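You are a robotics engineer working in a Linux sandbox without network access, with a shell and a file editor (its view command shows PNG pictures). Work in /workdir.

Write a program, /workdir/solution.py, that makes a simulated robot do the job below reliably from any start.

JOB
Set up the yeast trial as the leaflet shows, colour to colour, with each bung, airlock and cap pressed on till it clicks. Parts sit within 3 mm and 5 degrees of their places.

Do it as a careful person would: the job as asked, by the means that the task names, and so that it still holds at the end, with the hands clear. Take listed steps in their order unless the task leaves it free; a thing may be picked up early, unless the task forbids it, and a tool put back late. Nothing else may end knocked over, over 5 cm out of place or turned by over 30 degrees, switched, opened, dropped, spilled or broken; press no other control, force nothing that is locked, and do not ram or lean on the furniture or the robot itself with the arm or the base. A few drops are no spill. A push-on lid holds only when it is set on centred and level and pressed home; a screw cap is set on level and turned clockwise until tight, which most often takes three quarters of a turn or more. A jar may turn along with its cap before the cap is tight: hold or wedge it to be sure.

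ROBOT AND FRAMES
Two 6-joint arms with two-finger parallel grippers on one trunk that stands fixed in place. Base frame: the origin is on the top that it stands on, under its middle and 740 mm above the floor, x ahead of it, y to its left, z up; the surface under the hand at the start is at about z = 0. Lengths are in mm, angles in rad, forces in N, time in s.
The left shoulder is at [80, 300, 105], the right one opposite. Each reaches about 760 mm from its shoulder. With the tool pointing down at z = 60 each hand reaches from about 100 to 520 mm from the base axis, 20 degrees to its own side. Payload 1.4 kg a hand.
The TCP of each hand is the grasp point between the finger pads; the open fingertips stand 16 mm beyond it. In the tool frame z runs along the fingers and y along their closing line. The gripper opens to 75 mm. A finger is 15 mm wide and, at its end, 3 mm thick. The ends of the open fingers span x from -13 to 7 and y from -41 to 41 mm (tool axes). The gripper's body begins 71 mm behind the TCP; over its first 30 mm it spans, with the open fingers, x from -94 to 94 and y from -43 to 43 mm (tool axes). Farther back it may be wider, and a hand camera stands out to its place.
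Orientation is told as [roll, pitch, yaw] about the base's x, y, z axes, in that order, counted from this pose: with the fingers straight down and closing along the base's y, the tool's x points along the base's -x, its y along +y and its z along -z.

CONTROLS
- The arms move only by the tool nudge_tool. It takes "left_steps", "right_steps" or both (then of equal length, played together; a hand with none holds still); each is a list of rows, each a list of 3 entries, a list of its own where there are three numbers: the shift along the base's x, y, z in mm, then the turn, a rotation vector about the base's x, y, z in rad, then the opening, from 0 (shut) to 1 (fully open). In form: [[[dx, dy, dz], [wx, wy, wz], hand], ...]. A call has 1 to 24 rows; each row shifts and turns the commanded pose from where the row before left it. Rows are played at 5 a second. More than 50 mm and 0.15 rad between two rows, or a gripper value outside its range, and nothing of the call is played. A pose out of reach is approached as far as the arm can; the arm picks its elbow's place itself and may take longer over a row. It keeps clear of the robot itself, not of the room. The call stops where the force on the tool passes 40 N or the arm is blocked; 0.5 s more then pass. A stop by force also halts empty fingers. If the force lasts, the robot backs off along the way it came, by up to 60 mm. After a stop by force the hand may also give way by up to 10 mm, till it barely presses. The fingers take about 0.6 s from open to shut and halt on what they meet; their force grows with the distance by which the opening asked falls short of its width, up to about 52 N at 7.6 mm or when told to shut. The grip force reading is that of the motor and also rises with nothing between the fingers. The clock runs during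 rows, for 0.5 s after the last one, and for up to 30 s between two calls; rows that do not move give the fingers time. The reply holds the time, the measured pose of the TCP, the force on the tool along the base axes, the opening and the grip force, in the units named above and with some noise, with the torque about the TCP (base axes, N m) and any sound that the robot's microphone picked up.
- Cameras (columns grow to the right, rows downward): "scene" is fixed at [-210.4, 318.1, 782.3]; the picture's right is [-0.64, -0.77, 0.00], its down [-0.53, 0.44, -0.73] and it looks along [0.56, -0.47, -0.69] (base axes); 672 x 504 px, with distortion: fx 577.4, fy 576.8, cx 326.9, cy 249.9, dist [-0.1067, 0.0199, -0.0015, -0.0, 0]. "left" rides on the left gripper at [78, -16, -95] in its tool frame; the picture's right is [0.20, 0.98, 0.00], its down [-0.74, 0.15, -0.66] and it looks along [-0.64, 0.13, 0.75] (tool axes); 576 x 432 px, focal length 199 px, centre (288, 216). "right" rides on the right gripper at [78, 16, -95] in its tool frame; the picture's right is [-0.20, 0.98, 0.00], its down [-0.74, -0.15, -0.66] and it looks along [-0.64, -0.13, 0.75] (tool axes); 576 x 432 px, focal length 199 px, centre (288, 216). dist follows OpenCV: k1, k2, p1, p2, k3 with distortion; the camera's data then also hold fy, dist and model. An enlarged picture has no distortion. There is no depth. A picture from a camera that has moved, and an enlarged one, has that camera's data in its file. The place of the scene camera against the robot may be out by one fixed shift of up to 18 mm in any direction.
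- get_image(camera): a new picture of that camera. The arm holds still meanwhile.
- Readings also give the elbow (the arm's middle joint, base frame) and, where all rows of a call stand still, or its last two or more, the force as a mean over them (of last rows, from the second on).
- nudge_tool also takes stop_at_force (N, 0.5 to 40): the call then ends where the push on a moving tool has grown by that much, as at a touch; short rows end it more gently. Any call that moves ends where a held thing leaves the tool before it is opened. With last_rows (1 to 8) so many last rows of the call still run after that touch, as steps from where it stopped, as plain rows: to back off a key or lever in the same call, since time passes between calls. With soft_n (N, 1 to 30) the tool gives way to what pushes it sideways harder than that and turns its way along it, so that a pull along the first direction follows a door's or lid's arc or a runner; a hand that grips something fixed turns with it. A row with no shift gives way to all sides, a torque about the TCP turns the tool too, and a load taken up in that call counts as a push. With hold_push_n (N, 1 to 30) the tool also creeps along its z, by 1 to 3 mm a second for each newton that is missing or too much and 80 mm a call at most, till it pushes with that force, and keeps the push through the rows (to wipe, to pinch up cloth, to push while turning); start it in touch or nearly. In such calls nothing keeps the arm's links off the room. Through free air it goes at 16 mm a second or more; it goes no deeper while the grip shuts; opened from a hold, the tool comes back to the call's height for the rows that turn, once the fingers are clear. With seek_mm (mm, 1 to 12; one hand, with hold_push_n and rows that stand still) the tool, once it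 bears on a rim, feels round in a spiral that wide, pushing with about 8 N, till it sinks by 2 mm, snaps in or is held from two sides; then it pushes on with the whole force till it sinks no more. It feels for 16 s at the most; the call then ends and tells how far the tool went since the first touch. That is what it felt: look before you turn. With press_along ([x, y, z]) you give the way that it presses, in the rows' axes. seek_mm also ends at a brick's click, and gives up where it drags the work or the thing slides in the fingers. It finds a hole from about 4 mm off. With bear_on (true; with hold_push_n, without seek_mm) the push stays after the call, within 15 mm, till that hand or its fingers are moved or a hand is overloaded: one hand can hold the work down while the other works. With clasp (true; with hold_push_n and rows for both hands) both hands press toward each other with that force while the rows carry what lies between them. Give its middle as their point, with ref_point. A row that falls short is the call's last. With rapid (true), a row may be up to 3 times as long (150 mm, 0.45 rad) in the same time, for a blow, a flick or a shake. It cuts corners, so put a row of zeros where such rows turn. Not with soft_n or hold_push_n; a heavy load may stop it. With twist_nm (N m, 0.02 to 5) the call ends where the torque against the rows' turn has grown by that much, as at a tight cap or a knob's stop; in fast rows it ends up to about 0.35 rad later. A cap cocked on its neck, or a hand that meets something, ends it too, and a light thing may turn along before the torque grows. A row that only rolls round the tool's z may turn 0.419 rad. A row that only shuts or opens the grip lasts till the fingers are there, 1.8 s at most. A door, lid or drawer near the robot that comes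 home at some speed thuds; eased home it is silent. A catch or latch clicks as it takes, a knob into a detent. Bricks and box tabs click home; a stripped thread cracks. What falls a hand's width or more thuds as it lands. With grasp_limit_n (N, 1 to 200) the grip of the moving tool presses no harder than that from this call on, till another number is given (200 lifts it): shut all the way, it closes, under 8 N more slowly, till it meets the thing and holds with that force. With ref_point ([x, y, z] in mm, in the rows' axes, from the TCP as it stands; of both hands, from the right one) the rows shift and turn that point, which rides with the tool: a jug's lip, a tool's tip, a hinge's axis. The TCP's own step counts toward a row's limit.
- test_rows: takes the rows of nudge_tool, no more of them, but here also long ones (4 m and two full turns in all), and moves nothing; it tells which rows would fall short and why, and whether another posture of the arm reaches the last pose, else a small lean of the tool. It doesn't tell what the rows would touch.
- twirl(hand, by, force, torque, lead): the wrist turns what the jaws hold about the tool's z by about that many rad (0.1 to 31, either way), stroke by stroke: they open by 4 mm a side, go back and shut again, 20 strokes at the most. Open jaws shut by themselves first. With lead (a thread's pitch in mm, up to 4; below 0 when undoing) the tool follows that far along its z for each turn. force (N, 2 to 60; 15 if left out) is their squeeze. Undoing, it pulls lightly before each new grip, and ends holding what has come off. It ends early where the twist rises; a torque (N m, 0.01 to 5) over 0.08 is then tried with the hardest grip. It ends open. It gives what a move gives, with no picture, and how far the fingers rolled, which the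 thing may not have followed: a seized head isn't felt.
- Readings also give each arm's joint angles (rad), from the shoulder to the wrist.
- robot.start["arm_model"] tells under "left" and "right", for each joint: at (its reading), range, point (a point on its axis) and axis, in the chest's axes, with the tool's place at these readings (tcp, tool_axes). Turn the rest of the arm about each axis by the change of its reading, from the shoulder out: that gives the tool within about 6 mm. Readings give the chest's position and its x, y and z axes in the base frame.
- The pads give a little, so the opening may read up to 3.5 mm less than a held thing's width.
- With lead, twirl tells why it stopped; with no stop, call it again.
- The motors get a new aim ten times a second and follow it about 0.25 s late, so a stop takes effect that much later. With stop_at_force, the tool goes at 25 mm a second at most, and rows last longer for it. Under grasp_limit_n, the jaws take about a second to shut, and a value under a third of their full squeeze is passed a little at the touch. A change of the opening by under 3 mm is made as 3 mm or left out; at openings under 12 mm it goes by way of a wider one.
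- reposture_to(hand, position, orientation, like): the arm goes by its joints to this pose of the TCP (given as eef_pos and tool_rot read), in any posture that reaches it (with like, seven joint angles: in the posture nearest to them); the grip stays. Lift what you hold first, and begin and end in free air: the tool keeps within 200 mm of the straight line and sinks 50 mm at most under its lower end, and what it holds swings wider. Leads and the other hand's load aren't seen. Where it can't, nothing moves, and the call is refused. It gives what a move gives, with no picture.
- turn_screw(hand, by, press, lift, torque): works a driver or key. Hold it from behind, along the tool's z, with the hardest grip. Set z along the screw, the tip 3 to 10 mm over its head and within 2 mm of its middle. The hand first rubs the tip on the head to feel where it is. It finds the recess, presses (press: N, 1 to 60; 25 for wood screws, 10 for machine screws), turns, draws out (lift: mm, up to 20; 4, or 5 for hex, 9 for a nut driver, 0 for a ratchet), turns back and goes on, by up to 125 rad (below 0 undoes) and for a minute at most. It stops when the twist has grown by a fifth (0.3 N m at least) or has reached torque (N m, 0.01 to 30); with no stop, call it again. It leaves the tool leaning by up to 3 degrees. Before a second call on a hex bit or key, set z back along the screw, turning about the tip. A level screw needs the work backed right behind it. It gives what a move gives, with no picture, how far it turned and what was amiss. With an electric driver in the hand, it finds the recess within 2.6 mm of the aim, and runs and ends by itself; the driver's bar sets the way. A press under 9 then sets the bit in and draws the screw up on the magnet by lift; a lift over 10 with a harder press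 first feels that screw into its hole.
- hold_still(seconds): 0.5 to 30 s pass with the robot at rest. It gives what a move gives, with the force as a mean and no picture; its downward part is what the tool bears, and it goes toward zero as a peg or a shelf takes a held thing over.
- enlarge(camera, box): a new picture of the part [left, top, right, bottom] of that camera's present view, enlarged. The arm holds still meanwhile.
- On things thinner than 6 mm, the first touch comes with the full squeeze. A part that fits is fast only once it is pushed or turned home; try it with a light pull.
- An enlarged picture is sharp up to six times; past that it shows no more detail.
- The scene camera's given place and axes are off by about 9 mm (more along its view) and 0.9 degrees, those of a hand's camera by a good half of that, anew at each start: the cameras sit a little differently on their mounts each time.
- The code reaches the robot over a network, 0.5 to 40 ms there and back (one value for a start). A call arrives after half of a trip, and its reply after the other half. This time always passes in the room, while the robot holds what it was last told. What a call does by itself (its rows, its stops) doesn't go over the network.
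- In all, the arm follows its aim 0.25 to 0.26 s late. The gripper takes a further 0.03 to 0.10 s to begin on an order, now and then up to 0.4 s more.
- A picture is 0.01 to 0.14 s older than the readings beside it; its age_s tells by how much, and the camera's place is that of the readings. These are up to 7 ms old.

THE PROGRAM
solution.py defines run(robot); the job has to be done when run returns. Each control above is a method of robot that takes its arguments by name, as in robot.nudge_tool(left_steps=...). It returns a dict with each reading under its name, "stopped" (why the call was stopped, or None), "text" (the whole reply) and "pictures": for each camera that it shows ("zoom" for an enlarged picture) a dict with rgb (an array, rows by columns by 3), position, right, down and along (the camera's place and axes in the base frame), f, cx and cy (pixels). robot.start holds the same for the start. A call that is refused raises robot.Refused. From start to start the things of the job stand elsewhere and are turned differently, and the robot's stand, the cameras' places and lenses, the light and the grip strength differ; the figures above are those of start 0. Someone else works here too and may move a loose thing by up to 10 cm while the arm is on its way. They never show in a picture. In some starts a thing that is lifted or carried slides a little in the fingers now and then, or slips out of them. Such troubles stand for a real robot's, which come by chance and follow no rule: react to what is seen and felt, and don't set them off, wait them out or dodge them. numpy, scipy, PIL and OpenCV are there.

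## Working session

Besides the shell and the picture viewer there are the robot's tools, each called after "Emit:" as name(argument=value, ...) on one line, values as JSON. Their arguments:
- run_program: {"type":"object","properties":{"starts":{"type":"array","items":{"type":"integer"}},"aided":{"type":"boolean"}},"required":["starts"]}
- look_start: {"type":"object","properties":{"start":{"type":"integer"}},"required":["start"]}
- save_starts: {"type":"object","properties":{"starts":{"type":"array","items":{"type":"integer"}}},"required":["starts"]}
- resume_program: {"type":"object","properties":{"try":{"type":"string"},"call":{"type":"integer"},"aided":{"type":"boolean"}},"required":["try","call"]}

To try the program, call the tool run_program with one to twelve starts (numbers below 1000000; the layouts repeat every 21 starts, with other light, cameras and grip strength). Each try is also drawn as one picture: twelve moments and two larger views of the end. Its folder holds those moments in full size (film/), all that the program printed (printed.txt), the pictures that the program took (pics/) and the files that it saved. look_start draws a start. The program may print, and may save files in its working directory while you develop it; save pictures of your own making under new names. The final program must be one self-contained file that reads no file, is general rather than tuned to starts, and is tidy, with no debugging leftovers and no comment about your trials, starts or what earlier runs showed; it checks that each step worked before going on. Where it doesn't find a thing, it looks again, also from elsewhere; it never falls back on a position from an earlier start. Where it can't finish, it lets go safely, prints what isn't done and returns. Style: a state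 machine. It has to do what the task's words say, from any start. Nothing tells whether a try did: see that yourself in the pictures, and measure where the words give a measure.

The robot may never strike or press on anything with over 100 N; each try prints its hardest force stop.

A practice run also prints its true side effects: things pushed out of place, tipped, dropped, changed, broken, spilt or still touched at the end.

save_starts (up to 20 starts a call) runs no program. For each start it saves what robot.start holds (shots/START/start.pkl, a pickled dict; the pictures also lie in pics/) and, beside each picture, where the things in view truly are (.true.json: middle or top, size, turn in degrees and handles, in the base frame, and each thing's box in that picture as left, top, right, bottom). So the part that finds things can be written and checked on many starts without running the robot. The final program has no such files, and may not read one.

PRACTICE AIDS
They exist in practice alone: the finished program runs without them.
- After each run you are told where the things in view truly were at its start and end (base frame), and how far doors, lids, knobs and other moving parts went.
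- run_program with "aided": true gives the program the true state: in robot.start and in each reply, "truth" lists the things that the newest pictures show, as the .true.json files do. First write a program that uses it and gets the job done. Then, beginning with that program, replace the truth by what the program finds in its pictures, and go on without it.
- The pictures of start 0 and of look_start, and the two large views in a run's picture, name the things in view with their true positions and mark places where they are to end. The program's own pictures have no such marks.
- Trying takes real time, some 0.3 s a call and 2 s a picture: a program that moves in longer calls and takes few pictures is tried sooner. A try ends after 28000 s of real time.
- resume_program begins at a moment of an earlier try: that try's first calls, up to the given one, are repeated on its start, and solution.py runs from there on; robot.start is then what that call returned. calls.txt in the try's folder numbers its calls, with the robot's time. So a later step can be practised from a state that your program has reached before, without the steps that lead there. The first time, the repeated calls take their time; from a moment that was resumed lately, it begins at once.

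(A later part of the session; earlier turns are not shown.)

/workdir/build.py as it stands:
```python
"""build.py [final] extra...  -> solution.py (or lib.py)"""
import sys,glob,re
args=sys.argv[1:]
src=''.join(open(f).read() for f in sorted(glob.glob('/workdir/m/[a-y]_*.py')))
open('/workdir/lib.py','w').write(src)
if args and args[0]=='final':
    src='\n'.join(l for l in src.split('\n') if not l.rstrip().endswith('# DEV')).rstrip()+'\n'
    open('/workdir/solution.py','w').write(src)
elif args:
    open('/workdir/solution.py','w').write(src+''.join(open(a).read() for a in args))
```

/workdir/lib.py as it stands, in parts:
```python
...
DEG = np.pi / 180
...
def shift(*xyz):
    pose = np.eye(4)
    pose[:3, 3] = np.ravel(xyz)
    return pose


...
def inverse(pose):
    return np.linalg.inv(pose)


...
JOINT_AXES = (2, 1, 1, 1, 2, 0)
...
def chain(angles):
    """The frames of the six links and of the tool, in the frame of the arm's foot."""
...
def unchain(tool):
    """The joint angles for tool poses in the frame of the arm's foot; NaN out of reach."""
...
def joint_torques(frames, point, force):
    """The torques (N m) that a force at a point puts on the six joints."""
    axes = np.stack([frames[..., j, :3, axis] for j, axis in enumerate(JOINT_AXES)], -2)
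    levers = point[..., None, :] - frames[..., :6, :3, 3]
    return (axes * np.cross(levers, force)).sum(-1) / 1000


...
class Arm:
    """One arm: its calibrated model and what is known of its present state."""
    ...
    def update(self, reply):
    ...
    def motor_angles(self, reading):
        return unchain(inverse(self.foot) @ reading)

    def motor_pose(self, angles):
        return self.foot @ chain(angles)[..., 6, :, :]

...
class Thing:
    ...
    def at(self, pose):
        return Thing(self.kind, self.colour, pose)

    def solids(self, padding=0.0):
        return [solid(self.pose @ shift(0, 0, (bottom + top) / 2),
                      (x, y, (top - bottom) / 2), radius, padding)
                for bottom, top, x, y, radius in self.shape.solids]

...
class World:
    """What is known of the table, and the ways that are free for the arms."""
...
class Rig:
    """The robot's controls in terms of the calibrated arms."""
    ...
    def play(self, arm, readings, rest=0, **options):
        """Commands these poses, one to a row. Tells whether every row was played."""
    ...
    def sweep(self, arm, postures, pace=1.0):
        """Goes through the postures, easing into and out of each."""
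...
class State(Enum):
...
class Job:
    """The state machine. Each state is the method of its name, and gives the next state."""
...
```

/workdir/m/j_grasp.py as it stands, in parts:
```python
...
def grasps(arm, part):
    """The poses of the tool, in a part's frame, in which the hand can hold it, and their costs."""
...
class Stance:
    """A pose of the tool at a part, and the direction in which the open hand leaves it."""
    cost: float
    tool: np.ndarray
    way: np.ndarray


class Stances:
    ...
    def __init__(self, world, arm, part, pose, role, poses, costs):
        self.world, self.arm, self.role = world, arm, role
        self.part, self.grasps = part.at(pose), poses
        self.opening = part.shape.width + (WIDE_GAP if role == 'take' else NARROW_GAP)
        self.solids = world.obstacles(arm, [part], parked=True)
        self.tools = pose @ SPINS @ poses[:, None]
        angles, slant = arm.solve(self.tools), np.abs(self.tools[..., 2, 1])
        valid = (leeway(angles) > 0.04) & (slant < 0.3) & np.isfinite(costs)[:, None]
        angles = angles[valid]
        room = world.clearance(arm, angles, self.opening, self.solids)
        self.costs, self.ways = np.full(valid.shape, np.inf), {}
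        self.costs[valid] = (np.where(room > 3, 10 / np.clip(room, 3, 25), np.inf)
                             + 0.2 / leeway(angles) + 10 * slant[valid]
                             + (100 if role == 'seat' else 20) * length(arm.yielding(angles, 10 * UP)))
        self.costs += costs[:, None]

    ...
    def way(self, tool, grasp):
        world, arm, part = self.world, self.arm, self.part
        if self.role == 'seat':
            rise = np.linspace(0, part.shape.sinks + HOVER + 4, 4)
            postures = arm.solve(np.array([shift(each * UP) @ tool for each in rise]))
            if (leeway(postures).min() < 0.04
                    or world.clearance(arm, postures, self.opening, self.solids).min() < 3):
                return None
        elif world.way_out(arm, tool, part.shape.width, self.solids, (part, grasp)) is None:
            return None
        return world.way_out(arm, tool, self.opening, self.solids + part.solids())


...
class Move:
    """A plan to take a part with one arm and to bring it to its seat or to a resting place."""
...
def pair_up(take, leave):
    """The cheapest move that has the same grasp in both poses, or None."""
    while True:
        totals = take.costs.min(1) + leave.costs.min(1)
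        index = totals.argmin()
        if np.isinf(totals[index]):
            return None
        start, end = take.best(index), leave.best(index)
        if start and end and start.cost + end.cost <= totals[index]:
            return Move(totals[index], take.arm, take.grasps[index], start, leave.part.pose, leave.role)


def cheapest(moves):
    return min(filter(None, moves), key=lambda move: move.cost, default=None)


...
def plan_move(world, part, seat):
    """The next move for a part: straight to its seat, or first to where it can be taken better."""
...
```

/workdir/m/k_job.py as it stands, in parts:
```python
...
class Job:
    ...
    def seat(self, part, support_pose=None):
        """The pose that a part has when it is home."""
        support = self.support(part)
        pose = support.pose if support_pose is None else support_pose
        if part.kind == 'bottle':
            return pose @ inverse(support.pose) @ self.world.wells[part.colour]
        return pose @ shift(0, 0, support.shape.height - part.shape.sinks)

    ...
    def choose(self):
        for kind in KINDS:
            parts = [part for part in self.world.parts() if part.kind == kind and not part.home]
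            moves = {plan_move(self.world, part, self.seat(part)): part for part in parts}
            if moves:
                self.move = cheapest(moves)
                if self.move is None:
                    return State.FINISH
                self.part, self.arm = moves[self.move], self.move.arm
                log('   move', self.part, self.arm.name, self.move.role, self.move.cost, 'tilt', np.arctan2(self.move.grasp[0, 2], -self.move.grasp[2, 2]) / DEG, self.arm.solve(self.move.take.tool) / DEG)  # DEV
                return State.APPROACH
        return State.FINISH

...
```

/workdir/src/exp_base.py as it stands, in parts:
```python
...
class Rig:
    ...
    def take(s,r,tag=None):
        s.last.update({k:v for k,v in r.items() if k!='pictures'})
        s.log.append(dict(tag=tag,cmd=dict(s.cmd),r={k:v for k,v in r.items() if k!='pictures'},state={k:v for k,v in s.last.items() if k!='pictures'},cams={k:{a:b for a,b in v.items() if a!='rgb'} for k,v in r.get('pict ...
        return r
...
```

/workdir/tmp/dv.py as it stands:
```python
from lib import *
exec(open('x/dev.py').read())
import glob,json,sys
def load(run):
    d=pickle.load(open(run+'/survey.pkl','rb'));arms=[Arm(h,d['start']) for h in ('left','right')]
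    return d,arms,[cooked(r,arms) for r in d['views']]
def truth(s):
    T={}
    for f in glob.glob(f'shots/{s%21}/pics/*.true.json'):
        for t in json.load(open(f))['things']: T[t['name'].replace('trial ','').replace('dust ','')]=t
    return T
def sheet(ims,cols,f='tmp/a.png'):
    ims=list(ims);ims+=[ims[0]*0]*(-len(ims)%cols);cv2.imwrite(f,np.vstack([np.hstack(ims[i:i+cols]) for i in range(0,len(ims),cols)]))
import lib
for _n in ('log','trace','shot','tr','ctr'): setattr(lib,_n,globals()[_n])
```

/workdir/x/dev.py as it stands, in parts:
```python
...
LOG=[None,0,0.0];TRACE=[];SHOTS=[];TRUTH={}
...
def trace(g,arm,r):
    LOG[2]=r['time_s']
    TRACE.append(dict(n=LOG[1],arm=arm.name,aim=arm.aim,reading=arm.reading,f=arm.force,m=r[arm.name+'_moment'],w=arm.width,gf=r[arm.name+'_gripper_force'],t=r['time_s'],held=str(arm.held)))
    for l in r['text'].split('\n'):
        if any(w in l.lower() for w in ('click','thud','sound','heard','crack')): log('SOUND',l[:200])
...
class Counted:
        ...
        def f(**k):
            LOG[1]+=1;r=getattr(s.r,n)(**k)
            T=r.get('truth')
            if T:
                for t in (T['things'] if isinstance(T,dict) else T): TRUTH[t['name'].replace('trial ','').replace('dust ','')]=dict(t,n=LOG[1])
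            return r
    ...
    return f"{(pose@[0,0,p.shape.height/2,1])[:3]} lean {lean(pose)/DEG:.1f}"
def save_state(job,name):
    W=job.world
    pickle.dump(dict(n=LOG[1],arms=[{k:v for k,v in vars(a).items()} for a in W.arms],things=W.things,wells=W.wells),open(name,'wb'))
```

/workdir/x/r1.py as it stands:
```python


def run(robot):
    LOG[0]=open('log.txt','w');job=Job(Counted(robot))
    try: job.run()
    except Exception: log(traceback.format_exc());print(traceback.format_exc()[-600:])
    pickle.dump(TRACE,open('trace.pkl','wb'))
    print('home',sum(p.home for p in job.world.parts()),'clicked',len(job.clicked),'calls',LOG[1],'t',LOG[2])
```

Emit:
run_program(starts=[1,12], aided=true)

```text
start 1: the program ran to its end; ended at 227 s after 101 calls; force stops 0; side effects: none; picture: runs/010_start1/film.png
truly, at the start (base frame, mm): red trial bottle middle [516.0, 386.0, 64.0], turned -146.0 degrees; yellow trial bottle middle [497.0, 33.0, 64.0], turned -107.0 degrees; blue trial bottle middle [170.0, 42.0, 64.0], turned 61.0 degrees; red bung middle [423.0, 197.0, 14.0], turned -18.0 degrees; red airlock middle [379.0, -209.0, 17.0], turned -94.0 degrees; red dust cap middle [217.0, -69.0, 8.0], turned 32.0 degrees; yellow bung middle [320.0, 320.0, 14.0], turned 117.0 degrees; yellow airlock middle [226.0, -321.0, 17.0], turned 173.0 degrees; yellow dust cap middle [492.0, -137.0, 8.0], turned -133.0 degrees; blue bung middle [241.0, 343.0, 14.0], turned 56.0 degrees; blue airlock middle [372.0, -285.0, 17.0], turned -60.0 degrees; blue dust cap middle [578.0, -441.0, 8.0], turned -72.0 degrees; airlock stand middle [450.0, -290.0, 14.0], turned -90.0 degrees; leaflet middle [650.0, -23.0, 133.0], turned -90.0 degrees
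truly, at the end (base frame, mm): red trial bottle middle [516.0, 386.0, 64.0], turned -146.0 degrees; yellow trial bottle middle [497.0, 33.0, 64.0], turned -107.0 degrees; blue trial bottle middle [170.0, 42.0, 64.0], turned 61.0 degrees; red bung middle [423.0, 197.0, 14.0], turned -18.0 degrees; red airlock middle [379.0, -209.0, 17.0], turned -94.0 degrees; red dust cap middle [217.0, -69.0, 8.0], turned 32.0 degrees; yellow bung middle [320.0, 320.0, 14.0], turned 117.0 degrees; yellow airlock middle [226.0, -321.0, 17.0], turned 173.0 degrees; yellow dust cap middle [492.0, -137.0, 8.0], turned -133.0 degrees; blue bung middle [241.0, 343.0, 14.0], turned 56.0 degrees; blue airlock middle [372.0, -285.0, 17.0], turned -60.0 degrees; blue dust cap middle [578.0, -441.0, 8.0], turned -72.0 degrees; leaflet middle [650.0, -23.0, 133.0], turned -90.0 degrees
line 1438, in run
    state = getattr(self, state.name.lower())()
  File "solution.py", line 1482, in survey
    save_state(self, 'state.pkl')  # DEV
    ~~~~~~~~~~^^^^^^^^^^^^^^^^^^^
  File "solution.py", line 1661, in save_state
    pickle.dump(dict(n=LOG[1],arms=[{k:v for k,v in vars(a).items()} for a in W.arms],things=W.things,wells=W.wells),open(name,'wb'))
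    ~~~~~~~~~~~^^^^^^^^^^^^^^^^^^^^^^^^^^^^^^^^^^^^^^^^^^^^^^^^^^^^^^^^^^^^^^^^^^^^^^^^^^^^^^^^^^^^^^^^^^^^^^^^^^^^^^^^^^^^^^^^^^^^^^
_pickle.PicklingError: Can't pickle <class '<run_path>.Thing'>: import of module '<run_path>' failed

home 0 clicked 0 calls 101 t 226.8

start 12: the program ran to its end; ended at 246 s after 106 calls; force stops 0; side effects: none; picture: runs/010_start12/film.png
truly, at the start (base frame, mm): red trial bottle middle [331.0, 31.0, 64.0], turned -38.0 degrees; yellow trial bottle middle [480.0, -86.0, 64.0], turned 168.0 degrees; blue trial bottle middle [304.0, 136.0, 64.0], turned -135.0 degrees; red bung middle [254.0, -40.0, 14.0], turned 5.0 degrees; red airlock middle [343.0, -649.0, 17.0], turned 17.0 degrees; red dust cap middle [471.0, -287.0, 8.0], turned -90.0 degrees; yellow bung middle [251.0, -356.0, 14.0], turned 16.0 degrees; yellow airlock middle [365.0, -438.0, 17.0], turned 46.0 degrees; yellow dust cap middle [532.0, -444.0, 8.0], turned -54.0 degrees; blue bung middle [190.0, 57.0, 14.0], turned 60.0 degrees; blue airlock middle [173.0, -524.0, 17.0], turned -59.0 degrees; blue dust cap middle [460.0, -348.0, 8.0], turned -10.0 degrees; airlock stand middle [450.0, -490.0, 14.0], turned -90.0 degrees; leaflet middle [650.0, -168.0, 133.0], turned -91.0 degrees
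truly, at the end (base frame, mm): red trial bottle middle [331.0, 31.0, 64.0], turned -38.0 degrees; yellow trial bottle middle [480.0, -86.0, 64.0], turned 168.0 degrees; blue trial bottle middle [304.0, 136.0, 64.0], turned -135.0 degrees; red bung middle [254.0, -40.0, 14.0], turned 5.0 degrees; red airlock middle [343.0, -649.0, 17.0], turned 17.0 degrees; red dust cap middle [471.0, -287.0, 8.0], turned -90.0 degrees; yellow bung middle [251.0, -356.0, 14.0], turned 16.0 degrees; yellow airlock middle [365.0, -438.0, 17.0], turned 46.0 degrees; yellow dust cap middle [532.0, -444.0, 8.0], turned -54.0 degrees; blue airlock middle [173.0, -524.0, 17.0], turned -59.0 degrees; blue dust cap middle [460.0, -348.0, 8.0], turned -10.0 degrees; leaflet middle [650.0, -168.0, 133.0], turned -91.0 degrees
line 1438, in run
    state = getattr(self, state.name.lower())()
  File "solution.py", line 1482, in survey
    save_state(self, 'state.pkl')  # DEV
    ~~~~~~~~~~^^^^^^^^^^^^^^^^^^^
  File "solution.py", line 1661, in save_state
    pickle.dump(dict(n=LOG[1],arms=[{k:v for k,v in vars(a).items()} for a in W.arms],things=W.things,wells=W.wells),open(name,'wb'))
    ~~~~~~~~~~~^^^^^^^^^^^^^^^^^^^^^^^^^^^^^^^^^^^^^^^^^^^^^^^^^^^^^^^^^^^^^^^^^^^^^^^^^^^^^^^^^^^^^^^^^^^^^^^^^^^^^^^^^^^^^^^^^^^^^^
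_pickle.PicklingError: Can't pickle <class '<run_path>.Thing'>: import of module '<run_path>' failed

home 0 clicked 0 calls 106 t 245.7
```

```bash
cd /workdir && python3 - <<'E'
p='x/dev.py';s=open(p).read()
s=s[:s.index("def save_state")]+'''def save_state(job,name):
    W=job.world
    pickle.dump(dict(n=LOG[1],arms=[{k:v for k,v in vars(a).items() if k!='held'} for a in W.arms],things={k:vars(t) for k,t in W.things.items()},wells=W.wells,extra={k:v for k,v in vars(W).items() if k in ('known',)}),open(name,'wb'))
def load_world(name):
    d=pickle.load(open(name,'rb'));arms=[]
    for v in d['arms']:
        a=Arm.__new__(Arm);vars(a).update(v,held=None);arms.append(a)
    W=World(arms);W.things={k:Thing(**v) for k,v in d['things'].items()};W.wells=d['wells'];W.known=True;LOG[1]=d['n']
    return W
def resumed(robot,name):
    W=load_world(name);pics={h:dict(position=[0,0,0],right=[1,0,0],down=[0,1,0],along=[0,0,1]) for h in ('left','right')}
    r=Counted(robot);n=LOG[1];r.start=dict(robot.r.hold_still(seconds=.5) if 0 else robot.hold_still(seconds=.5),pictures=pics);job=Job(r);job.world=job.rig.world=W;job.rig.arms=W.arms
    for a in W.arms: a.update(r.start)
    job.survey=lambda:State.CHOOSE
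    return job
'''
s=s.replace("robot.r.hold_still(seconds=.5) if 0 else robot.hold_still(seconds=.5)","r.hold_still(seconds=.5)")
open(p,'w').write(s)
p='x/r1.py';s=open(p).read()
s=s.replace("job=Job(Counted(robot))","job=resumed(robot,open('/workdir/resume.txt').read().strip()) if robot.start['time_s']>0 else Job(Counted(robot))")
open(p,'w').write(s)
E
python3 build.py x/dev.py x/r1.py; cat runs/010_start1/log.txt | cut -c1-250
```

```text
[0 0s] SURVEY 
[58 124s] BA 24 863 0.16 0.94 [261, 105, 305, 220, 242, 162, 263, 11, 3, 1, 241, 49, 83, 99, 5, 3, 209, 86, 140, 117, 256, 283, 160, 133]
[58 124s] leaflet 383 395
[58 124s] rack 0.8 0.82
[58 124s] stand 0.71 0.81
[58 124s] red True [('cap', 435.0, 196.0, 17.0, 0.42), ('bung', 436.0, 197.0, 16.0, 1.0), ('cap', 230.0, -68.0, 6.0, 1.0), ('bung', 230.0, -69.0, 9.0, 0.54), ('airlock', 380.0, -208.0, 15.0, 0.84), ('bottle', 529.0, 386.0, 59.0, 0.77)]
[58 124s] red False []
[58 124s] yellow True [('cap', 504.0, -137.0, 8.0, 0.98), ('bung', 504.0, -136.0, 7.0, 0.83), ('bottle', 509.0, 33.0, 59.0, 0.86), ('airlock', 318.0, 314.0, 16.0, 0.4), ('cap', 333.0, 322.0, 15.0, 0.63), ('bung', 332.0, 322.0, 14.0, 0.98), ('airlock'
[58 124s] yellow False []
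[58 124s] blue True [('cap', 591.0, -441.0, 10.0, 0.99), ('bung', 589.0, -440.0, 9.0, 0.71), ('airlock', 374.0, -291.0, 16.0, 0.97), ('airlock', 253.0, 361.0, 19.0, 0.42), ('cap', 254.0, 347.0, 13.0, 0.72), ('bung', 254.0, 344.0, 15.0, 1.0), ('bottle
[58 124s] blue False []
[58 124s] level [0.2 0.2 2.5] [ 0.1  0.5 -0.  -0.4  0.9 -0.3 -0.7 -0.3 -0.   0.   0.4]
[58 124s] labels [[0.0, 0.0, 1.0], [0.0, 3.0, 0.0], [5.0, 0.0, 0.0]]
[101 227s] BA 44 1678 0.19 0.92 [264, 114, 337, 211, 249, 183, 313, 20, 5, 1, 250, 70, 148, 126, 15, 3, 291, 107, 182, 171, 331, 369, 314, 144, 117, 334, 416, 96, 137, 218, 324, 18, 11, 92, 78, 152, 124, 231, 326, 369, 297, 48, 12, 11]
[101 227s] leaflet 569 403
[101 227s] rack 0.86 0.83
[101 227s] stand 0.75 0.82
[101 227s] red True [('bung', 436.0, 197.0, 18.0, 0.97), ('airlock', 379.0, -207.0, 15.0, 0.86), ('cap', 229.0, -68.0, 7.0, 0.96), ('bung', 229.0, -70.0, 11.0, 0.51), ('bottle', 529.0, 386.0, 59.0, 0.87)]
[101 227s] red False []
[101 227s] yellow True [('cap', 503.0, -137.0, 8.0, 0.98), ('bung', 503.0, -137.0, 6.0, 0.75), ('bottle', 509.0, 33.0, 60.0, 0.88), ('bung', 332.0, 321.0, 17.0, 0.93), ('airlock', 250.0, -323.0, 15.0, 0.85), ('bottle', 509.0, 33.0, 60.0, 0.88), ('bot
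[101 227s] yellow False []
[101 227s] blue True [('cap', 591.0, -441.0, 7.0, 0.98), ('bung', 589.0, -441.0, 6.0, 0.59), ('airlock', 374.0, -292.0, 15.0, 0.81), ('bung', 254.0, 343.0, 17.0, 0.98), ('bottle', 182.0, 42.0, 59.0, 0.79), ('bottle', 182.0, 42.0, 59.0, 0.79)]
[101 227s] blue False []
[101 227s] level [-0.   0.1  0.9] [ 0.1  0.3 -0.1 -0.3 -0.2  0.5  0.1  0.1  0.  -0.5 -0. ]
[101 227s] labels [[0.0, 0.0, 6.0], [0.0, 7.0, 0.0], [9.0, 0.0, 0.0]]
[101 227s] Traceback (most recent call last):
  File "solution.py", line 1666, in run
    try: job.run()
         ~~~~~~~^^
  File "solution.py", line 1438, in run
    state = getattr(self, state.name.lower())()
  File "solution.py", line 1482, in survey
    save_state(self, 'state.pkl')  # DEV
    ~~~~~~~~~~^^^^^^^^^^^^^^^^^^^
  File "solution.py", line 1661, in save_state
    pickle.dump(dict(n=LOG[1],arms=[{k:v for k,v in vars(a).items()} for a in W.arms],things=W.things,wells=W.wells),open(name,'wb'))
    ~~~~~~~~~~~^^^^^^^^^^^^^^^^^^^^^^^^^^^^^^^^^^^^^^^^^^^^^^^^^^^^^^^^^^^^^^^^^^^^^^^^^^^^^^^^^^^^^^^^^^^^^^^^^^^^^^^^^^^^^^^^^^^^^^
_pickle.PicklingError: Can't pickle <class '<run_path>.Thing'>: import of module '<run_path>' failed
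```

Emit:
run_program(starts=[1,12], aided=true)

```text
start 1: the program ran to its end; ended at 219 s after 100 calls; force stops 0; side effects: none; picture: runs/011_start1/film.png
truly, at the start (base frame, mm): red trial bottle middle [516.0, 386.0, 64.0], turned -146.0 degrees; yellow trial bottle middle [497.0, 33.0, 64.0], turned -107.0 degrees; blue trial bottle middle [170.0, 42.0, 64.0], turned 61.0 degrees; red bung middle [423.0, 197.0, 14.0], turned -18.0 degrees; red airlock middle [379.0, -209.0, 17.0], turned -94.0 degrees; red dust cap middle [217.0, -69.0, 8.0], turned 32.0 degrees; yellow bung middle [320.0, 320.0, 14.0], turned 117.0 degrees; yellow airlock middle [226.0, -321.0, 17.0], turned 173.0 degrees; yellow dust cap middle [492.0, -137.0, 8.0], turned -133.0 degrees; blue bung middle [241.0, 343.0, 14.0], turned 56.0 degrees; blue airlock middle [372.0, -285.0, 17.0], turned -60.0 degrees; blue dust cap middle [578.0, -441.0, 8.0], turned -72.0 degrees; airlock stand middle [450.0, -290.0, 14.0], turned -90.0 degrees; leaflet middle [650.0, -23.0, 133.0], turned -90.0 degrees
truly, at the end (base frame, mm): red trial bottle middle [516.0, 386.0, 64.0], turned -146.0 degrees; yellow trial bottle middle [497.0, 33.0, 64.0], turned -107.0 degrees; blue trial bottle middle [170.0, 42.0, 64.0], turned 61.0 degrees; red bung middle [423.0, 197.0, 14.0], turned -18.0 degrees; red airlock middle [379.0, -209.0, 17.0], turned -94.0 degrees; red dust cap middle [217.0, -69.0, 8.0], turned 32.0 degrees; yellow bung middle [320.0, 320.0, 14.0], turned 117.0 degrees; yellow airlock middle [226.0, -321.0, 17.0], turned 173.0 degrees; yellow dust cap middle [492.0, -137.0, 8.0], turned -133.0 degrees; blue bung middle [241.0, 343.0, 14.0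], turned 56.0 degrees; blue airlock middle [372.0, -285.0, 17.0], turned -60.0 degrees; blue dust cap middle [578.0, -441.0, 8.0], turned -72.0 degrees
Traceback (most recent call last):
  File "solution.py", line 1678, in run
    try: job.run()
         ~~~~~~~^^
  File "solution.py", line 1438, in run
    state = getattr(self, state.name.lower())()
  File "solution.py", line 1489, in choose
    moves = {plan_move(self.world, part, self.seat(part)): part for part in parts}
             ^^^^^^^^^^^^^^^^^^^^^^^^^^^^^^^^^^^^^^^^^^^^^^^^^^
TypeError: unhashable type: 'Move'

home 0 clicked 0 calls 100 t 218.7

start 12: the program ran to its end; ended at 237 s after 104 calls; force stops 0; side effects: none; picture: runs/011_start12/film.png
truly, at the start (base frame, mm): red trial bottle middle [331.0, 31.0, 64.0], turned -38.0 degrees; yellow trial bottle middle [480.0, -86.0, 64.0], turned 168.0 degrees; blue trial bottle middle [304.0, 136.0, 64.0], turned -135.0 degrees; red bung middle [254.0, -40.0, 14.0], turned 5.0 degrees; red airlock middle [343.0, -649.0, 17.0], turned 17.0 degrees; red dust cap middle [471.0, -287.0, 8.0], turned -90.0 degrees; yellow bung middle [251.0, -356.0, 14.0], turned 16.0 degrees; yellow airlock middle [365.0, -438.0, 17.0], turned 46.0 degrees; yellow dust cap middle [532.0, -444.0, 8.0], turned -54.0 degrees; blue bung middle [190.0, 57.0, 14.0], turned 60.0 degrees; blue airlock middle [173.0, -524.0, 17.0], turned -59.0 degrees; blue dust cap middle [460.0, -348.0, 8.0], turned -10.0 degrees; airlock stand middle [450.0, -490.0, 14.0], turned -90.0 degrees; leaflet middle [650.0, -168.0, 133.0], turned -91.0 degrees
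truly, at the end (base frame, mm): red trial bottle middle [331.0, 31.0, 64.0], turned -38.0 degrees; yellow trial bottle middle [480.0, -86.0, 64.0], turned 168.0 degrees; blue trial bottle middle [304.0, 136.0, 64.0], turned -135.0 degrees; red bung middle [254.0, -40.0, 14.0], turned 5.0 degrees; red airlock middle [343.0, -649.0, 17.0], turned 17.0 degrees; red dust cap middle [471.0, -287.0, 8.0], turned -90.0 degrees; yellow bung middle [251.0, -356.0, 14.0], turned 16.0 degrees; yellow airlock middle [365.0, -438.0, 17.0], turned 46.0 degrees; yellow dust cap middle [532.0, -444.0, 8.0], turned -54.0 degrees; blue airlock middle [173.0, -524.0, 17.0], turned -59.0 degrees; blue dust cap middle [460.0, -348.0, 8.0], turned -10.0 degrees
Traceback (most recent call last):
  File "solution.py", line 1678, in run
    try: job.run()
         ~~~~~~~^^
  File "solution.py", line 1438, in run
    state = getattr(self, state.name.lower())()
  File "solution.py", line 1489, in choose
    moves = {plan_move(self.world, part, self.seat(part)): part for part in parts}
             ^^^^^^^^^^^^^^^^^^^^^^^^^^^^^^^^^^^^^^^^^^^^^^^^^^
TypeError: unhashable type: 'Move'

home 0 clicked 0 calls 104 t 236.9
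```

```bash
cd /workdir && python3 - <<'E'
p='m/j_grasp.py';s=open(p).read()
s=s.replace("    cost: float\n    arm: Arm\n    grasp","    cost: float\n    arm: Arm\n    part: Thing\n    grasp")
s=s.replace("return Move(totals[index], take.arm, take.grasps[index], start, leave.part.pose, leave.role)","return Move(totals[index], take.arm, take.part, take.grasps[index], start, leave.pose,\n                        leave.role)")
s=s.replace("self.part, self.grasps = part.at(pose), poses","self.part, self.pose, self.grasps = part, pose, poses")
s=s.replace("self.solids + part.solids())","self.solids + part.at(self.pose).solids())")
open(p,'w').write(s)
p='m/k_job.py';s=open(p).read()
s=s.replace("""            moves = {plan_move(self.world, part, self.seat(part)): part for part in parts}
            if moves:
                self.move = cheapest(moves)
""","""            if parts:
                self.move = cheapest(plan_move(self.world, part, self.seat(part)) for part in parts)
""").replace("moves[self.move], self.move.arm","self.move.part, self.move.arm")
open(p,'w').write(s)
E
echo /workdir/runs/011_start1/state.pkl > resume.txt; python3 build.py x/dev.py x/r1.py; tail -32 runs/011_start1/log.txt | head -16| cut -c1-200
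```

```text
[100 219s] yellow False []
[100 219s] blue True [('bung', 590.0, -441.0, 6.0, 0.59), ('cap', 590.0, -441.0, 8.0, 0.93), ('airlock', 374.0, -292.0, 16.0, 0.81), ('bung', 254.0, 344.0, 18.0, 1.0), ('cap', 253.0, 345.0, 18.0, 0.41
[100 219s] blue False []
[100 219s] level [0.  0.1 1. ] [ 0.2  0.2 -0.2 -0.1 -0.1  0.3  0.1 -0.1  0.2 -0.2 -0.2]
[100 219s] labels [[0.0, 0.0, 6.0], [0.0, 7.0, 0.0], [9.0, 0.0, 0.0]]
[100 219s] white leaflet [639.3 -20.6 132.2] lean 60.0 
[100 219s] cork rack [382.3   0.1  20.3] lean 0.0 
[100 219s] wood stand [ 462.  -289.8   14. ] lean 0.0 
[100 219s] red bung [435.9 196.7  13.9] lean 0.0 T0:[423.0, 197.0, 14.0] tilt 0 yaw -18.0
[100 219s] red cap [229.3 -68.3   7.8] lean 0.0 T0:[217.0, -69.0, 8.0] tilt 0 yaw 32.0
[100 219s] red bottle [528.9 385.9  64. ] lean 0.0 T0:[516.0, 386.0, 64.0] tilt 0 yaw -146.0
[100 219s] red airlock [ 391.2 -208.2   16. ] lean 90.0 T0:[379.0, -209.0, 17.0] tilt 90 yaw -94.0
[100 219s] yellow cap [ 503.6 -137.     8.3] lean 0.0 T0:[492.0, -137.0, 8.0] tilt 0 yaw -133.0
[100 219s] yellow bung [332.6 320.7  14. ] lean 0.0 T0:[320.0, 320.0, 14.0] tilt 0 yaw 117.0
[100 219s] yellow airlock [ 238.4 -321.7   15.2] lean 90.0 T0:[226.0, -321.0, 17.0] tilt 90 yaw 173.0
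[100 219s] yellow bottle [509.2  32.8  63.9] lean 0.0 T0:[497.0, 33.0, 64.0] tilt 0 yaw -107.0
```

Emit:
resume_program(try="011_start1", call=100, aided=true)

```text
start 1: the program ran to its end; ended at 281 s after 62 calls; force stops 0; side effects: none; picture: runs/012_start1/film.png
truly, at the start (base frame, mm): red trial bottle middle [516.0, 386.0, 64.0], turned -146.0 degrees; yellow trial bottle middle [497.0, 33.0, 64.0], turned -107.0 degrees; blue trial bottle middle [170.0, 42.0, 64.0], turned 61.0 degrees; red bung middle [423.0, 197.0, 14.0], turned -18.0 degrees; red airlock middle [379.0, -209.0, 17.0], turned -94.0 degrees; red dust cap middle [217.0, -69.0, 8.0], turned 32.0 degrees; yellow bung middle [320.0, 320.0, 14.0], turned 117.0 degrees; yellow airlock middle [226.0, -321.0, 17.0], turned 173.0 degrees; yellow dust cap middle [492.0, -137.0, 8.0], turned -133.0 degrees; blue bung middle [241.0, 343.0, 14.0], turned 56.0 degrees; blue airlock middle [372.0, -285.0, 17.0], turned -60.0 degrees; blue dust cap middle [578.0, -441.0, 8.0], turned -72.0 degrees; airlock stand middle [450.0, -290.0, 14.0], turned -90.0 degrees; leaflet middle [650.0, -23.0, 133.0], turned -90.0 degrees
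truly, at the end (base frame, mm): red trial bottle middle [516.0, 386.0, 64.0], turned -146.0 degrees; yellow trial bottle middle [497.0, 33.0, 64.0], turned -107.0 degrees; blue trial bottle middle [369.0, -95.0, 72.0], turned 26.0 degrees; red bung middle [423.0, 197.0, 14.0], turned -18.0 degrees; red airlock middle [379.0, -209.0, 17.0], turned -94.0 degrees; red dust cap middle [217.0, -69.0, 8.0], turned 32.0 degrees; yellow bung middle [320.0, 320.0, 14.0], turned 117.0 degrees; yellow airlock middle [226.0, -321.0, 17.0], turned 173.0 degrees; yellow dust cap middle [492.0, -137.0, 8.0], turned -133.0 degrees; blue bung middle [241.0, 343.0, 14.0], turned 56.0 degrees; blue airlock middle [372.0, -285.0, 17.0], turned -60.0 degrees; blue dust cap middle [578.0, -441.0, 8.0], turned -72.0 degrees; leaflet middle [650.0, -23.0, 133.0], turned -90.0 degrees
home 1 clicked 0 calls 162 t 280.6
```

```bash
cd /workdir && cat runs/012_start1/log.txt | cut -c1-190; cat > fm.py <<'E'
import sys,glob,cv2,numpy as np
fs=sorted(glob.glob(f'runs/{sys.argv[1]}/fits/*.jpg'));a,b=int(sys.argv[2]),int(sys.argv[3]);pat=sys.argv[4] if len(sys.argv)>4 else ''
ims=[cv2.imread(f) for f in fs if a<=int(f.split('/')[-1][:4])<=b and pat in f.split('/')[-1]][:20];c=min(5,len(ims));ims+=[ims[0]*0]*(-len(ims)%c)
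cv2.imwrite('tmp/a.png',np.vstack([np.hstack(ims[i:i+c]) for i in range(0,len(ims),c)]))
E
python3 fm.py 012_start1 0 999
```

```text
[101 0s] SURVEY 
[101 0s] CHOOSE 
[101 0s]    move blue bottle right seat 3.55 tilt 20.0 [71.4  9.2  3.7 57.6  0.1  4. ]
[101 0s] APPROACH blue bottle
[111 238s]    settle 5 [0.4 2.6 1.6] [ 0.5 -0.2 -0. ]
[113 238s]    measure blue bottle 0.9 [183.4  43.2  62.5] lean 0.0 d [ 1.2  0.7 -1.2] T0:[170.0, 42.0, 64.0] tilt 0 yaw 61.0
[119 243s]    settle 5 [0.5 0.4 0.4] [ 0.1 -0.1  0.1]
[121 243s]    measure blue bottle 0.91 [183.8  43.2  62.4] lean 0.0 d [ 0.4  0.1 -0.1] T0:[170.0, 42.0, 64.0] tilt 0 yaw 61.0
[121 243s] GRIP blue bottle
[123 245s]    settle 1 [0.4 0.1 0.5] [ 0.3 -0.1  0.1]
[124 247s]    grip 34.3 51.2 [-0.7 -3.1 -0.3]
[127 248s]    measure blue bottle 0.89 [180.7  36.7 108.6] lean 0.9 d [-1.2  0.1  2.4] T0:[168.0, 37.0, 107.0] tilt 0 yaw 61.0
[127 248s] CARRY blue bottle
[127 248s]    stance 2.48 [32.6 14.5 -4.2 61.8 -0.2  5.3]
[128 252s] LINE_UP blue bottle
[130 254s]    settle 1 [-0.5  0.2 -0.2] [ 0.2 -0.2 -0.2]
[132 254s]    measure blue bottle 0.91 [382.8 -95.3 117.8] lean 0.5 d [-0.4 -0.4 -0.6] T0:[371.0, -95.0, 117.0] tilt 2 yaw 26.0
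[133 254s]    measure cork rack 0.69 [382.9   0.4  20.3] lean 0.0 d [0.6 0.3 0. ] 
[139 259s]    settle 5 [0.9 0.1 0.9] [-0.1 -0.1  0.1]
[141 259s]    measure blue bottle 0.91 [381.9 -94.9 109.5] lean 0.2 d [-0.1 -0.   0.1] T0:[370.0, -95.0, 108.0] tilt 1 yaw 26.0
[142 259s]    measure cork rack 0.73 [382.8   0.8  21. ] lean 0.0 d [0.5 0.7 0.7] 
[145 261s]    settle 2 [ 0.4  0.5 -0. ] [-0.1 -0.1  0.2]
[145 261s] PRESS blue bottle
[146 264s]    press 3 off [-0.9 -0.1 -1. ] [-0.2  0.4 -0. ] F [ 3.   0.8 -1. ] w 33.6 T0:[370.0, -95.0, 73.0] tilt 2 yaw 26.0
[147 265s]    press 6 off [-1.1 -0.5 -1.7] [ 0.1  0.1 -0.1] F [1.3 1.  2.6] w 33.6 T0:[370.0, -95.0, 72.0] tilt 1 yaw 26.0
[148 265s]    pressed 0 off [-1.4 -0.6 -2.1] [-0.   0.2  0. ] F [0.9 0.4 6.2]
[150 265s]    measure blue bottle 0.91 [381.4 -94.5  72.6] lean 0.1 d [-0.   0.3 -0.3] T0:[370.0, -95.0, 72.0] tilt 1 yaw 26.0
[151 266s] RELEASE blue bottle
[153 269s] CHECK blue bottle
[155 269s]    measure blue bottle 0.88 [381.  -95.5  70.5] lean 0.0 d [-1.7 -1.2 -4.5] T0:[369.0, -95.0, 72.0] tilt 0 yaw 26.0
[156 269s]    measure cork rack 0.74 [382.1  -0.4  19.1] lean 0.0 d [-0.2 -0.5 -1.2] 
[156 269s] CHOOSE blue bottle
[156 269s]    move red bottle left seat 3.77 tilt 20.0 [ 10.5  38.2 -36.5  70.5   0.   -0.6]
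[156 269s] APPROACH red bottle
[162 281s] TROUBLE the left arm cannot reach there
[162 281s] RECOVER red bottle
```

View /workdir/tmp/a.png

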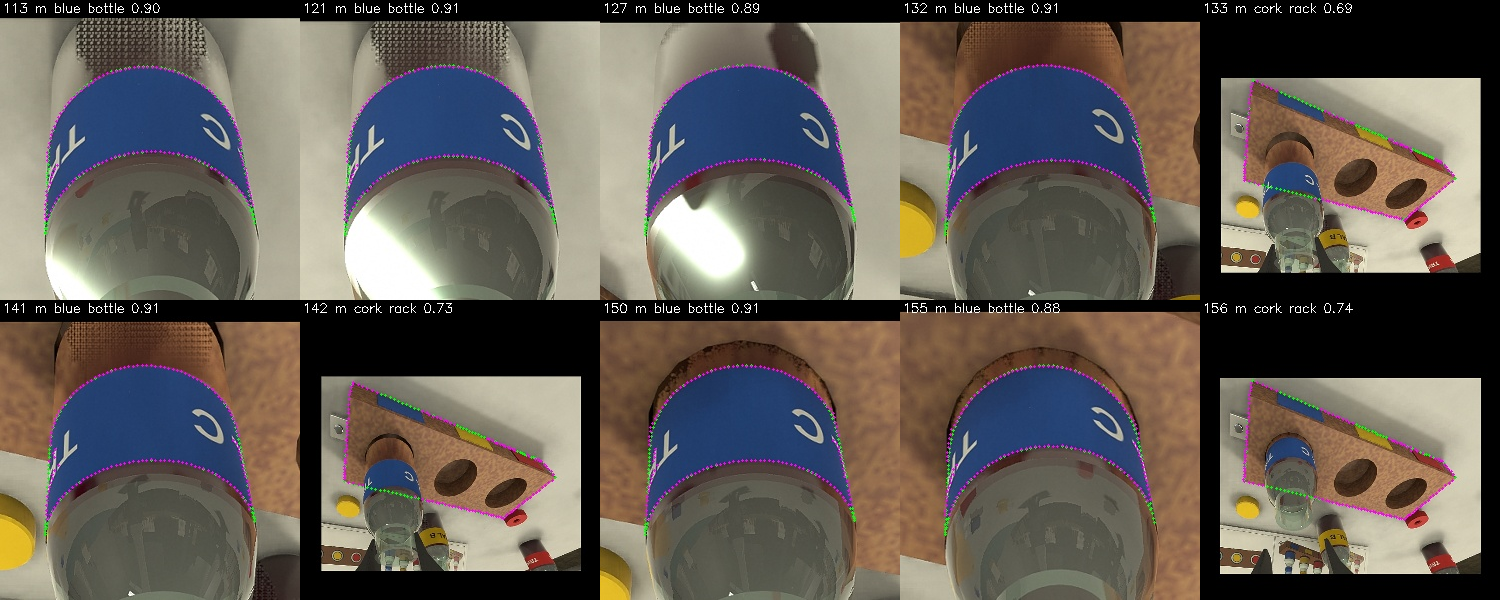

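```bash
cd /workdir && cat > tmp/tr.py <<'E'
from dv import *
np.set_printoptions(precision=2,suppress=True,linewidth=200)
T=pickle.load(open(f'runs/{sys.argv[1]}/trace.pkl','rb'));a,b=int(sys.argv[2]),int(sys.argv[3])
prev=None
for t in T:
    foot=shift(60,300 if t['arm']=='left' else -300,105)
    q,qa=(unchain(inverse(foot)@t[k]) for k in ('reading','aim'))
    fr=foot@chain(q);tau=joint_torques(fr,fr[6,:3,3],t['f'])+np.array([fr[j,:3,ax]@t['m'] for j,ax in enumerate(JOINT_AXES)])
    if a<=t['n']<=b: print(t['n'],t['arm'][0],'dq',(q-prev)/DEG if prev is not None else '','lag',(qa-q)/DEG,'tau',tau)
    prev=q
E
./py tmp/tr.py 012_start1 103 162
```

```text
103 l dq [ 17.2   -0.76  -3.52   2.49  -8.34 -13.9 ] lag [ 0.39 -0.02  0.46  0.04 -1.14 -0.52] tau [-0.16  0.65  0.87  0.47 -0.06 -0.03]
104 r dq [ 4.58 25.03  7.44 10.69 -0.64  2.58] lag [ 4.05  0.79  0.43  0.91 -0.37  0.86] tau [ 0.02  0.12 -0.03 -0.11 -0.05 -0.04]
105 r dq [ 3.7   1.03 -0.04  0.79 -0.13  0.34] lag [ 0.36 -0.24  0.47  0.12 -0.25  0.53] tau [0.12 0.31 1.1  0.83 0.04 0.01]
106 r dq [ 0.46 -0.06  0.1   0.07 -0.11  0.33] lag [ 0.25 -0.42  0.83  0.18 -0.38  0.73] tau [ 0.04 -0.25 -0.39 -0.23  0.01 -0.07]
107 r dq [-0.16 -0.08  0.48  0.12  0.03  0.03] lag [ 0.26 -0.75  1.02 -0.19 -0.36  0.56] tau [ 0.09 -0.26 -0.69 -0.49  0.05 -0.01]
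108 r dq [ 0.03 -0.04  0.09  0.06  0.04 -0.08] lag [ 0.22 -0.55  0.45  0.05 -0.39  0.63] tau [-0.12  0.2   0.22  0.06 -0.08 -0.03]
109 r dq [-0.01 -0.11 -0.36  0.01 -0.06  0.09] lag [ 0.19 -0.12  0.1   0.43 -0.31  0.5 ] tau [-0.06  0.32  0.51  0.24 -0.02 -0.06]
110 r dq [-0.03 -0.01 -0.13  0.14  0.01 -0.03] lag [ 0.21 -0.14  0.48  0.07 -0.32  0.52] tau [ 0.01  0.03  0.12  0.07  0.01 -0.05]
111 r dq [-0.02 -0.05  0.68  0.01 -0.1   0.1 ] lag [ 0.24 -0.11  0.18 -0.29 -0.22  0.43] tau [ 0.06 -0.61 -0.87 -0.38  0.04 -0.04]
114 r dq [ 0.08  0.49  4.57 -5.17  0.08  0.07] lag [ 0.14 -0.3   0.94 -1.32 -0.31  0.34] tau [ 0.03 -0.56 -0.47 -0.02  0.06  0.02]
115 r dq [-0.15  0.26  0.36 -0.79 -0.02  0.02] lag [ 0.13 -0.32  0.75 -0.95 -0.24  0.17] tau [ 0.32 -0.16  0.02  0.17  0.17  0.02]
116 r dq [ 0.01 -0.08  0.37 -0.11  0.03 -0.04] lag [ 0.12 -0.42  0.41 -0.68 -0.26  0.22] tau [-0.26 -0.51 -0.91 -0.48 -0.12 -0.03]
117 r dq [-0.04 -0.01 -0.37 -0.03 -0.03  0.01] lag [ 0.15 -0.35  0.23 -0.16 -0.23  0.2 ] tau [-0.15  0.37  0.55  0.24 -0.04 -0.04]
118 r dq [ 0.01  0.   -0.13  0.07 -0.01  0.01] lag [ 0.18 -0.66  0.67 -0.24 -0.23  0.23] tau [-0.01 -0.28 -0.92 -0.69 -0.01 -0.01]
119 r dq [ 0.08 -0.34  0.56 -0.04  0.    0.03] lag [ 0.13 -0.68  0.63 -0.35 -0.25  0.23] tau [-0.18  0.   -0.81 -0.77 -0.08  0.02]
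122 r dq [-0.18  0.04  5.08 -5.01  0.01 -0.01] lag [ 0.29 -0.16  0.48 -1.02 -0.32  0.13] tau [ 0.23 -0.28 -0.26 -0.01  0.1   0.03]
123 r dq [ 0.2   0.76 -0.36 -0.39 -0.07  0.03] lag [ 0.2  -0.12  0.32 -0.91 -0.29  0.21] tau [0.38 0.07 0.72 0.65 0.18 0.03]
124 r dq [ 0.1   0.09 -0.13  0.04 -0.05 -0.02] lag [ 0.1  -0.21  0.45 -0.95 -0.24  0.22] tau [-0.07  0.08  0.88  0.83  0.01 -0.04]
125 r dq [-0.24 -0.35 -9.58  9.99  0.05 -0.12] lag [ 0.26 -0.46 -0.54  0.25 -0.25  0.26] tau [0.07 1.48 1.35 0.2  0.02 0.01]
128 r dq [-38.53   7.22 -10.69   5.6   -0.42   0.95] lag [ 0.01 -0.49  0.54 -0.94  0.05  0.41] tau [ 0.26  1.58  2.05  0.98  0.1  -0.01]
129 r dq [ 0.03  0.1  -0.04 -0.24  0.    0.13] lag [ 0.01 -1.07  1.12 -1.65  0.08  0.69] tau [ 0.2   1.62  1.32  0.23  0.04 -0.02]
130 r dq [-0.04 -0.01 -0.26 -0.14  0.06  0.06] lag [ 0.13 -0.52  0.38 -1.06 -0.    0.71] tau [-0.05  1.32  1.47  0.6  -0.05 -0.03]
134 r dq [ 0.09 -0.59  2.98 -1.93 -0.04  0.26] lag [ 0.18 -0.92  0.52 -1.74 -0.13  0.73] tau [ 0.26  0.94  0.05 -0.6   0.11  0.04]
135 r dq [-0.01  0.58 -1.63 -0.45  0.06  0.06] lag [ 0.16 -0.43  0.25 -0.47 -0.17  0.64] tau [ 0.01  1.48  1.71  0.71  0.   -0.04]
136 r dq [-0.1  -1.34  2.7  -0.15 -0.01  0.05] lag [ 0.18 -0.91  0.47 -1.41 -0.14  0.52] tau [ 0.07  0.67 -0.12 -0.6   0.02 -0.  ]
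137 r dq [ 0.01  0.58 -1.57 -0.22 -0.02  0.03] lag [ 0.17 -0.13 -0.26 -0.26 -0.12  0.5 ] tau [ 0.04  1.79  2.1   0.9  -0.01 -0.01]
138 r dq [ 0.02 -0.52  1.34 -0.13 -0.02 -0.07] lag [ 0.17 -0.69  0.22 -0.87 -0.11  0.58] tau [ 0.12  0.72 -0.1  -0.59  0.07  0.02]
139 r dq [ 0.08  0.19 -0.37  0.13 -0.03  0.07] lag [ 0.1  -0.36 -0.4  -0.52 -0.08  0.52] tau [ 0.    1.59  1.73  0.64 -0.03 -0.06]
143 r dq [-0.01 -0.02 -0.2  -0.13  0.1  -0.07] lag [ 0.24 -0.26  0.06 -0.8  -0.35  0.53] tau [-0.08  1.61  1.9   0.8  -0.05 -0.03]
144 r dq [ 0.02  0.11  0.38 -0.08 -0.12  0.14] lag [ 0.15 -0.7   0.75 -1.45 -0.21  0.33] tau [ 0.08  0.51  0.01 -0.34  0.02 -0.02]
145 r dq [-0.05 -0.04  0.1  -0.12 -0.01  0.01] lag [ 0.18 -0.49  0.46 -1.33 -0.19  0.3 ] tau [-0.42  0.9   0.4  -0.21 -0.22 -0.09]
146 r dq [ 0.23 -0.49  8.35 -7.44 -0.12 -0.04] lag [ 0.14 -1.    0.96 -1.8  -0.22  0.25] tau [-0.34  0.53 -0.29 -0.59 -0.18 -0.06]
147 r dq [-0.1  -0.77  1.22 -0.92  0.07  0.  ] lag [ 0.24 -0.08  0.15 -0.98 -0.29  0.25] tau [ 0.08 -0.85 -1.1  -0.46 -0.02 -0.03]
148 r dq [ 0.06  0.1  -0.05  0.07 -0.03 -0.05] lag [ 0.18 -0.02  0.55 -1.09 -0.26  0.29] tau [-0.08 -2.18 -2.02 -0.47 -0.06  0.01]
151 r dq [-0.02  0.04 -0.12  0.08  0.01 -0.02] lag [ 0.02 -0.04  0.12 -0.08 -0.01  0.02] tau [ 0.03  0.93  1.56  0.83 -0.01 -0.01]
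152 r dq [-0.    0.05 -0.15  0.04 -0.   -0.01] lag [ 0.02 -0.09  0.27 -0.12 -0.    0.02] tau [ 0.    0.42  1.    0.68 -0.   -0.02]
153 r dq [ -0.09   0.14 -11.45  10.39   0.02  -0.  ] lag [ 0.08 -0.1   0.19  0.92 -0.01 -0.  ] tau [ 0.    0.23  0.76  0.62 -0.   -0.01]
157 r dq [-95.26 -31.56   1.11 -14.19  -0.25  -4.87] lag [-0.42 -0.35  0.2  -0.59  0.59 -0.5 ] tau [0.09 0.35 0.63 0.46 0.06 0.04]
158 l dq [ 73.04  58.5  -40.24  27.01   0.28  -0.76] lag [ 0.04  0.6  -0.53  0.5   0.32 -0.35] tau [-0.15  0.34  0.78  0.87 -0.07  0.  ]
159 l dq [-0.03  0.52 -0.33  0.1   0.36 -0.25] lag [ 0.11  0.69 -0.77  0.91  0.27 -0.47] tau [-0.01  0.82  1.22  1.12 -0.04 -0.  ]
160 l dq [ 0.01 -0.33  1.36 -0.17  0.09  0.07] lag [ 0.14  0.43 -1.07  0.62  0.17 -0.49] tau [ 0.08 -0.72 -1.09 -0.99  0.01  0.05]
161 l dq [-0.08  1.12 -3.61  1.45  0.03 -0.07] lag [ 0.21  1.4  -2.21  1.82  0.14 -0.43] tau [0.28 0.86 1.1  0.94 0.1  0.06]
162 l dq [ 0.12 -0.69  2.77 -0.37 -0.02 -0.  ] lag [ 0.16  0.12 -0.57 -0.26  0.13 -0.36] tau [-0.   -0.09 -0.91 -1.24 -0.01  0.03]
```

```bash
cd /workdir && cat > x/e1.py <<'E'


def run(robot):
    LOG[0]=open('log.txt','w');g=Rig(Counted(robot));a=g.arms[0];R=[]
    q0=np.array([10,12,-5,55,10,10])*DEG
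    g.sweep(a,[q0])
    def go(tag,q):
        g.play(a,[a.motor_pose(q)]);R.append((tag,q.copy(),a.angles.copy(),np.array(g.reply['left_joint angles']),a.reading,a.force))
    for j in range(6):
        q=q0.copy();go((j,0),q)
        st=(0.15 if j<3 else 0.3)*DEG
        for s in [1]*9+[0]*3+[-1]*14+[0]*2+[1]*5: q[j]+=s*st;go((j,s),q)
    for ax in (2,0):
        P=a.motor_pose(q0)
        for s in [-1]*14+[0]*2+[1]*14: P=shift(np.eye(3)[ax]*s)@P;go((10+ax,s),a.motor_angles(P))
    pickle.dump(R,open('R.pkl','wb'))
E
python3 build.py x/dev.py x/e1.py
```

```text
(no output)
```

Emit:
run_program(starts=[4], aided=true)

```text
start 4: the program ran to its end; ended at 196 s after 265 calls; force stops 0; side effects: none; picture: runs/013_start4/film.png
truly, at the start (base frame, mm): red trial bottle middle [473.0, 71.0, 64.0], turned 106.0 degrees; blue trial bottle middle [587.0, 127.0, 64.0], turned 90.0 degrees; red bung middle [280.0, 86.0, 14.0], turned -132.0 degrees; red airlock middle [358.0, -511.0, 17.0], turned -36.0 degrees; red dust cap middle [592.0, -502.0, 8.0], turned 40.0 degrees; yellow bung middle [260.0, -303.0, 14.0], turned -50.0 degrees; yellow airlock middle [264.0, -406.0, 17.0], turned -106.0 degrees; yellow dust cap middle [380.0, -407.0, 8.0], turned -58.0 degrees; blue bung middle [507.0, -153.0, 14.0], turned 39.0 degrees; blue airlock middle [482.0, -318.0, 17.0], turned -34.0 degrees; blue dust cap middle [218.0, -608.0, 8.0], turned 121.0 degrees; airlock stand middle [450.0, -490.0, 14.0], turned -90.0 degrees; leaflet middle [674.0, -200.0, 133.0], turned -90.0 degrees
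truly, at the end (base frame, mm): red trial bottle middle [473.0, 71.0, 64.0], turned 106.0 degrees; blue trial bottle middle [587.0, 127.0, 64.0], turned 90.0 degrees; red bung middle [280.0, 86.0, 14.0], turned -132.0 degrees; red airlock middle [358.0, -511.0, 17.0], turned -36.0 degrees; red dust cap middle [592.0, -502.0, 8.0], turned 40.0 degrees; yellow bung middle [260.0, -303.0, 14.0], turned -50.0 degrees; yellow airlock middle [264.0, -406.0, 17.0], turned -106.0 degrees; yellow dust cap middle [380.0, -407.0, 8.0], turned -58.0 degrees; blue bung middle [507.0, -153.0, 14.0], turned 39.0 degrees; blue airlock middle [482.0, -318.0, 17.0], turned -34.0 degrees; blue dust cap middle [218.0, -608.0, 8.0], turned 121.0 degrees; airlock stand middle [450.0, -490.0, 14.0], turned -90.0 degrees; leaflet middle [674.0, -200.0, 133.0], turned -90.0 degrees
```

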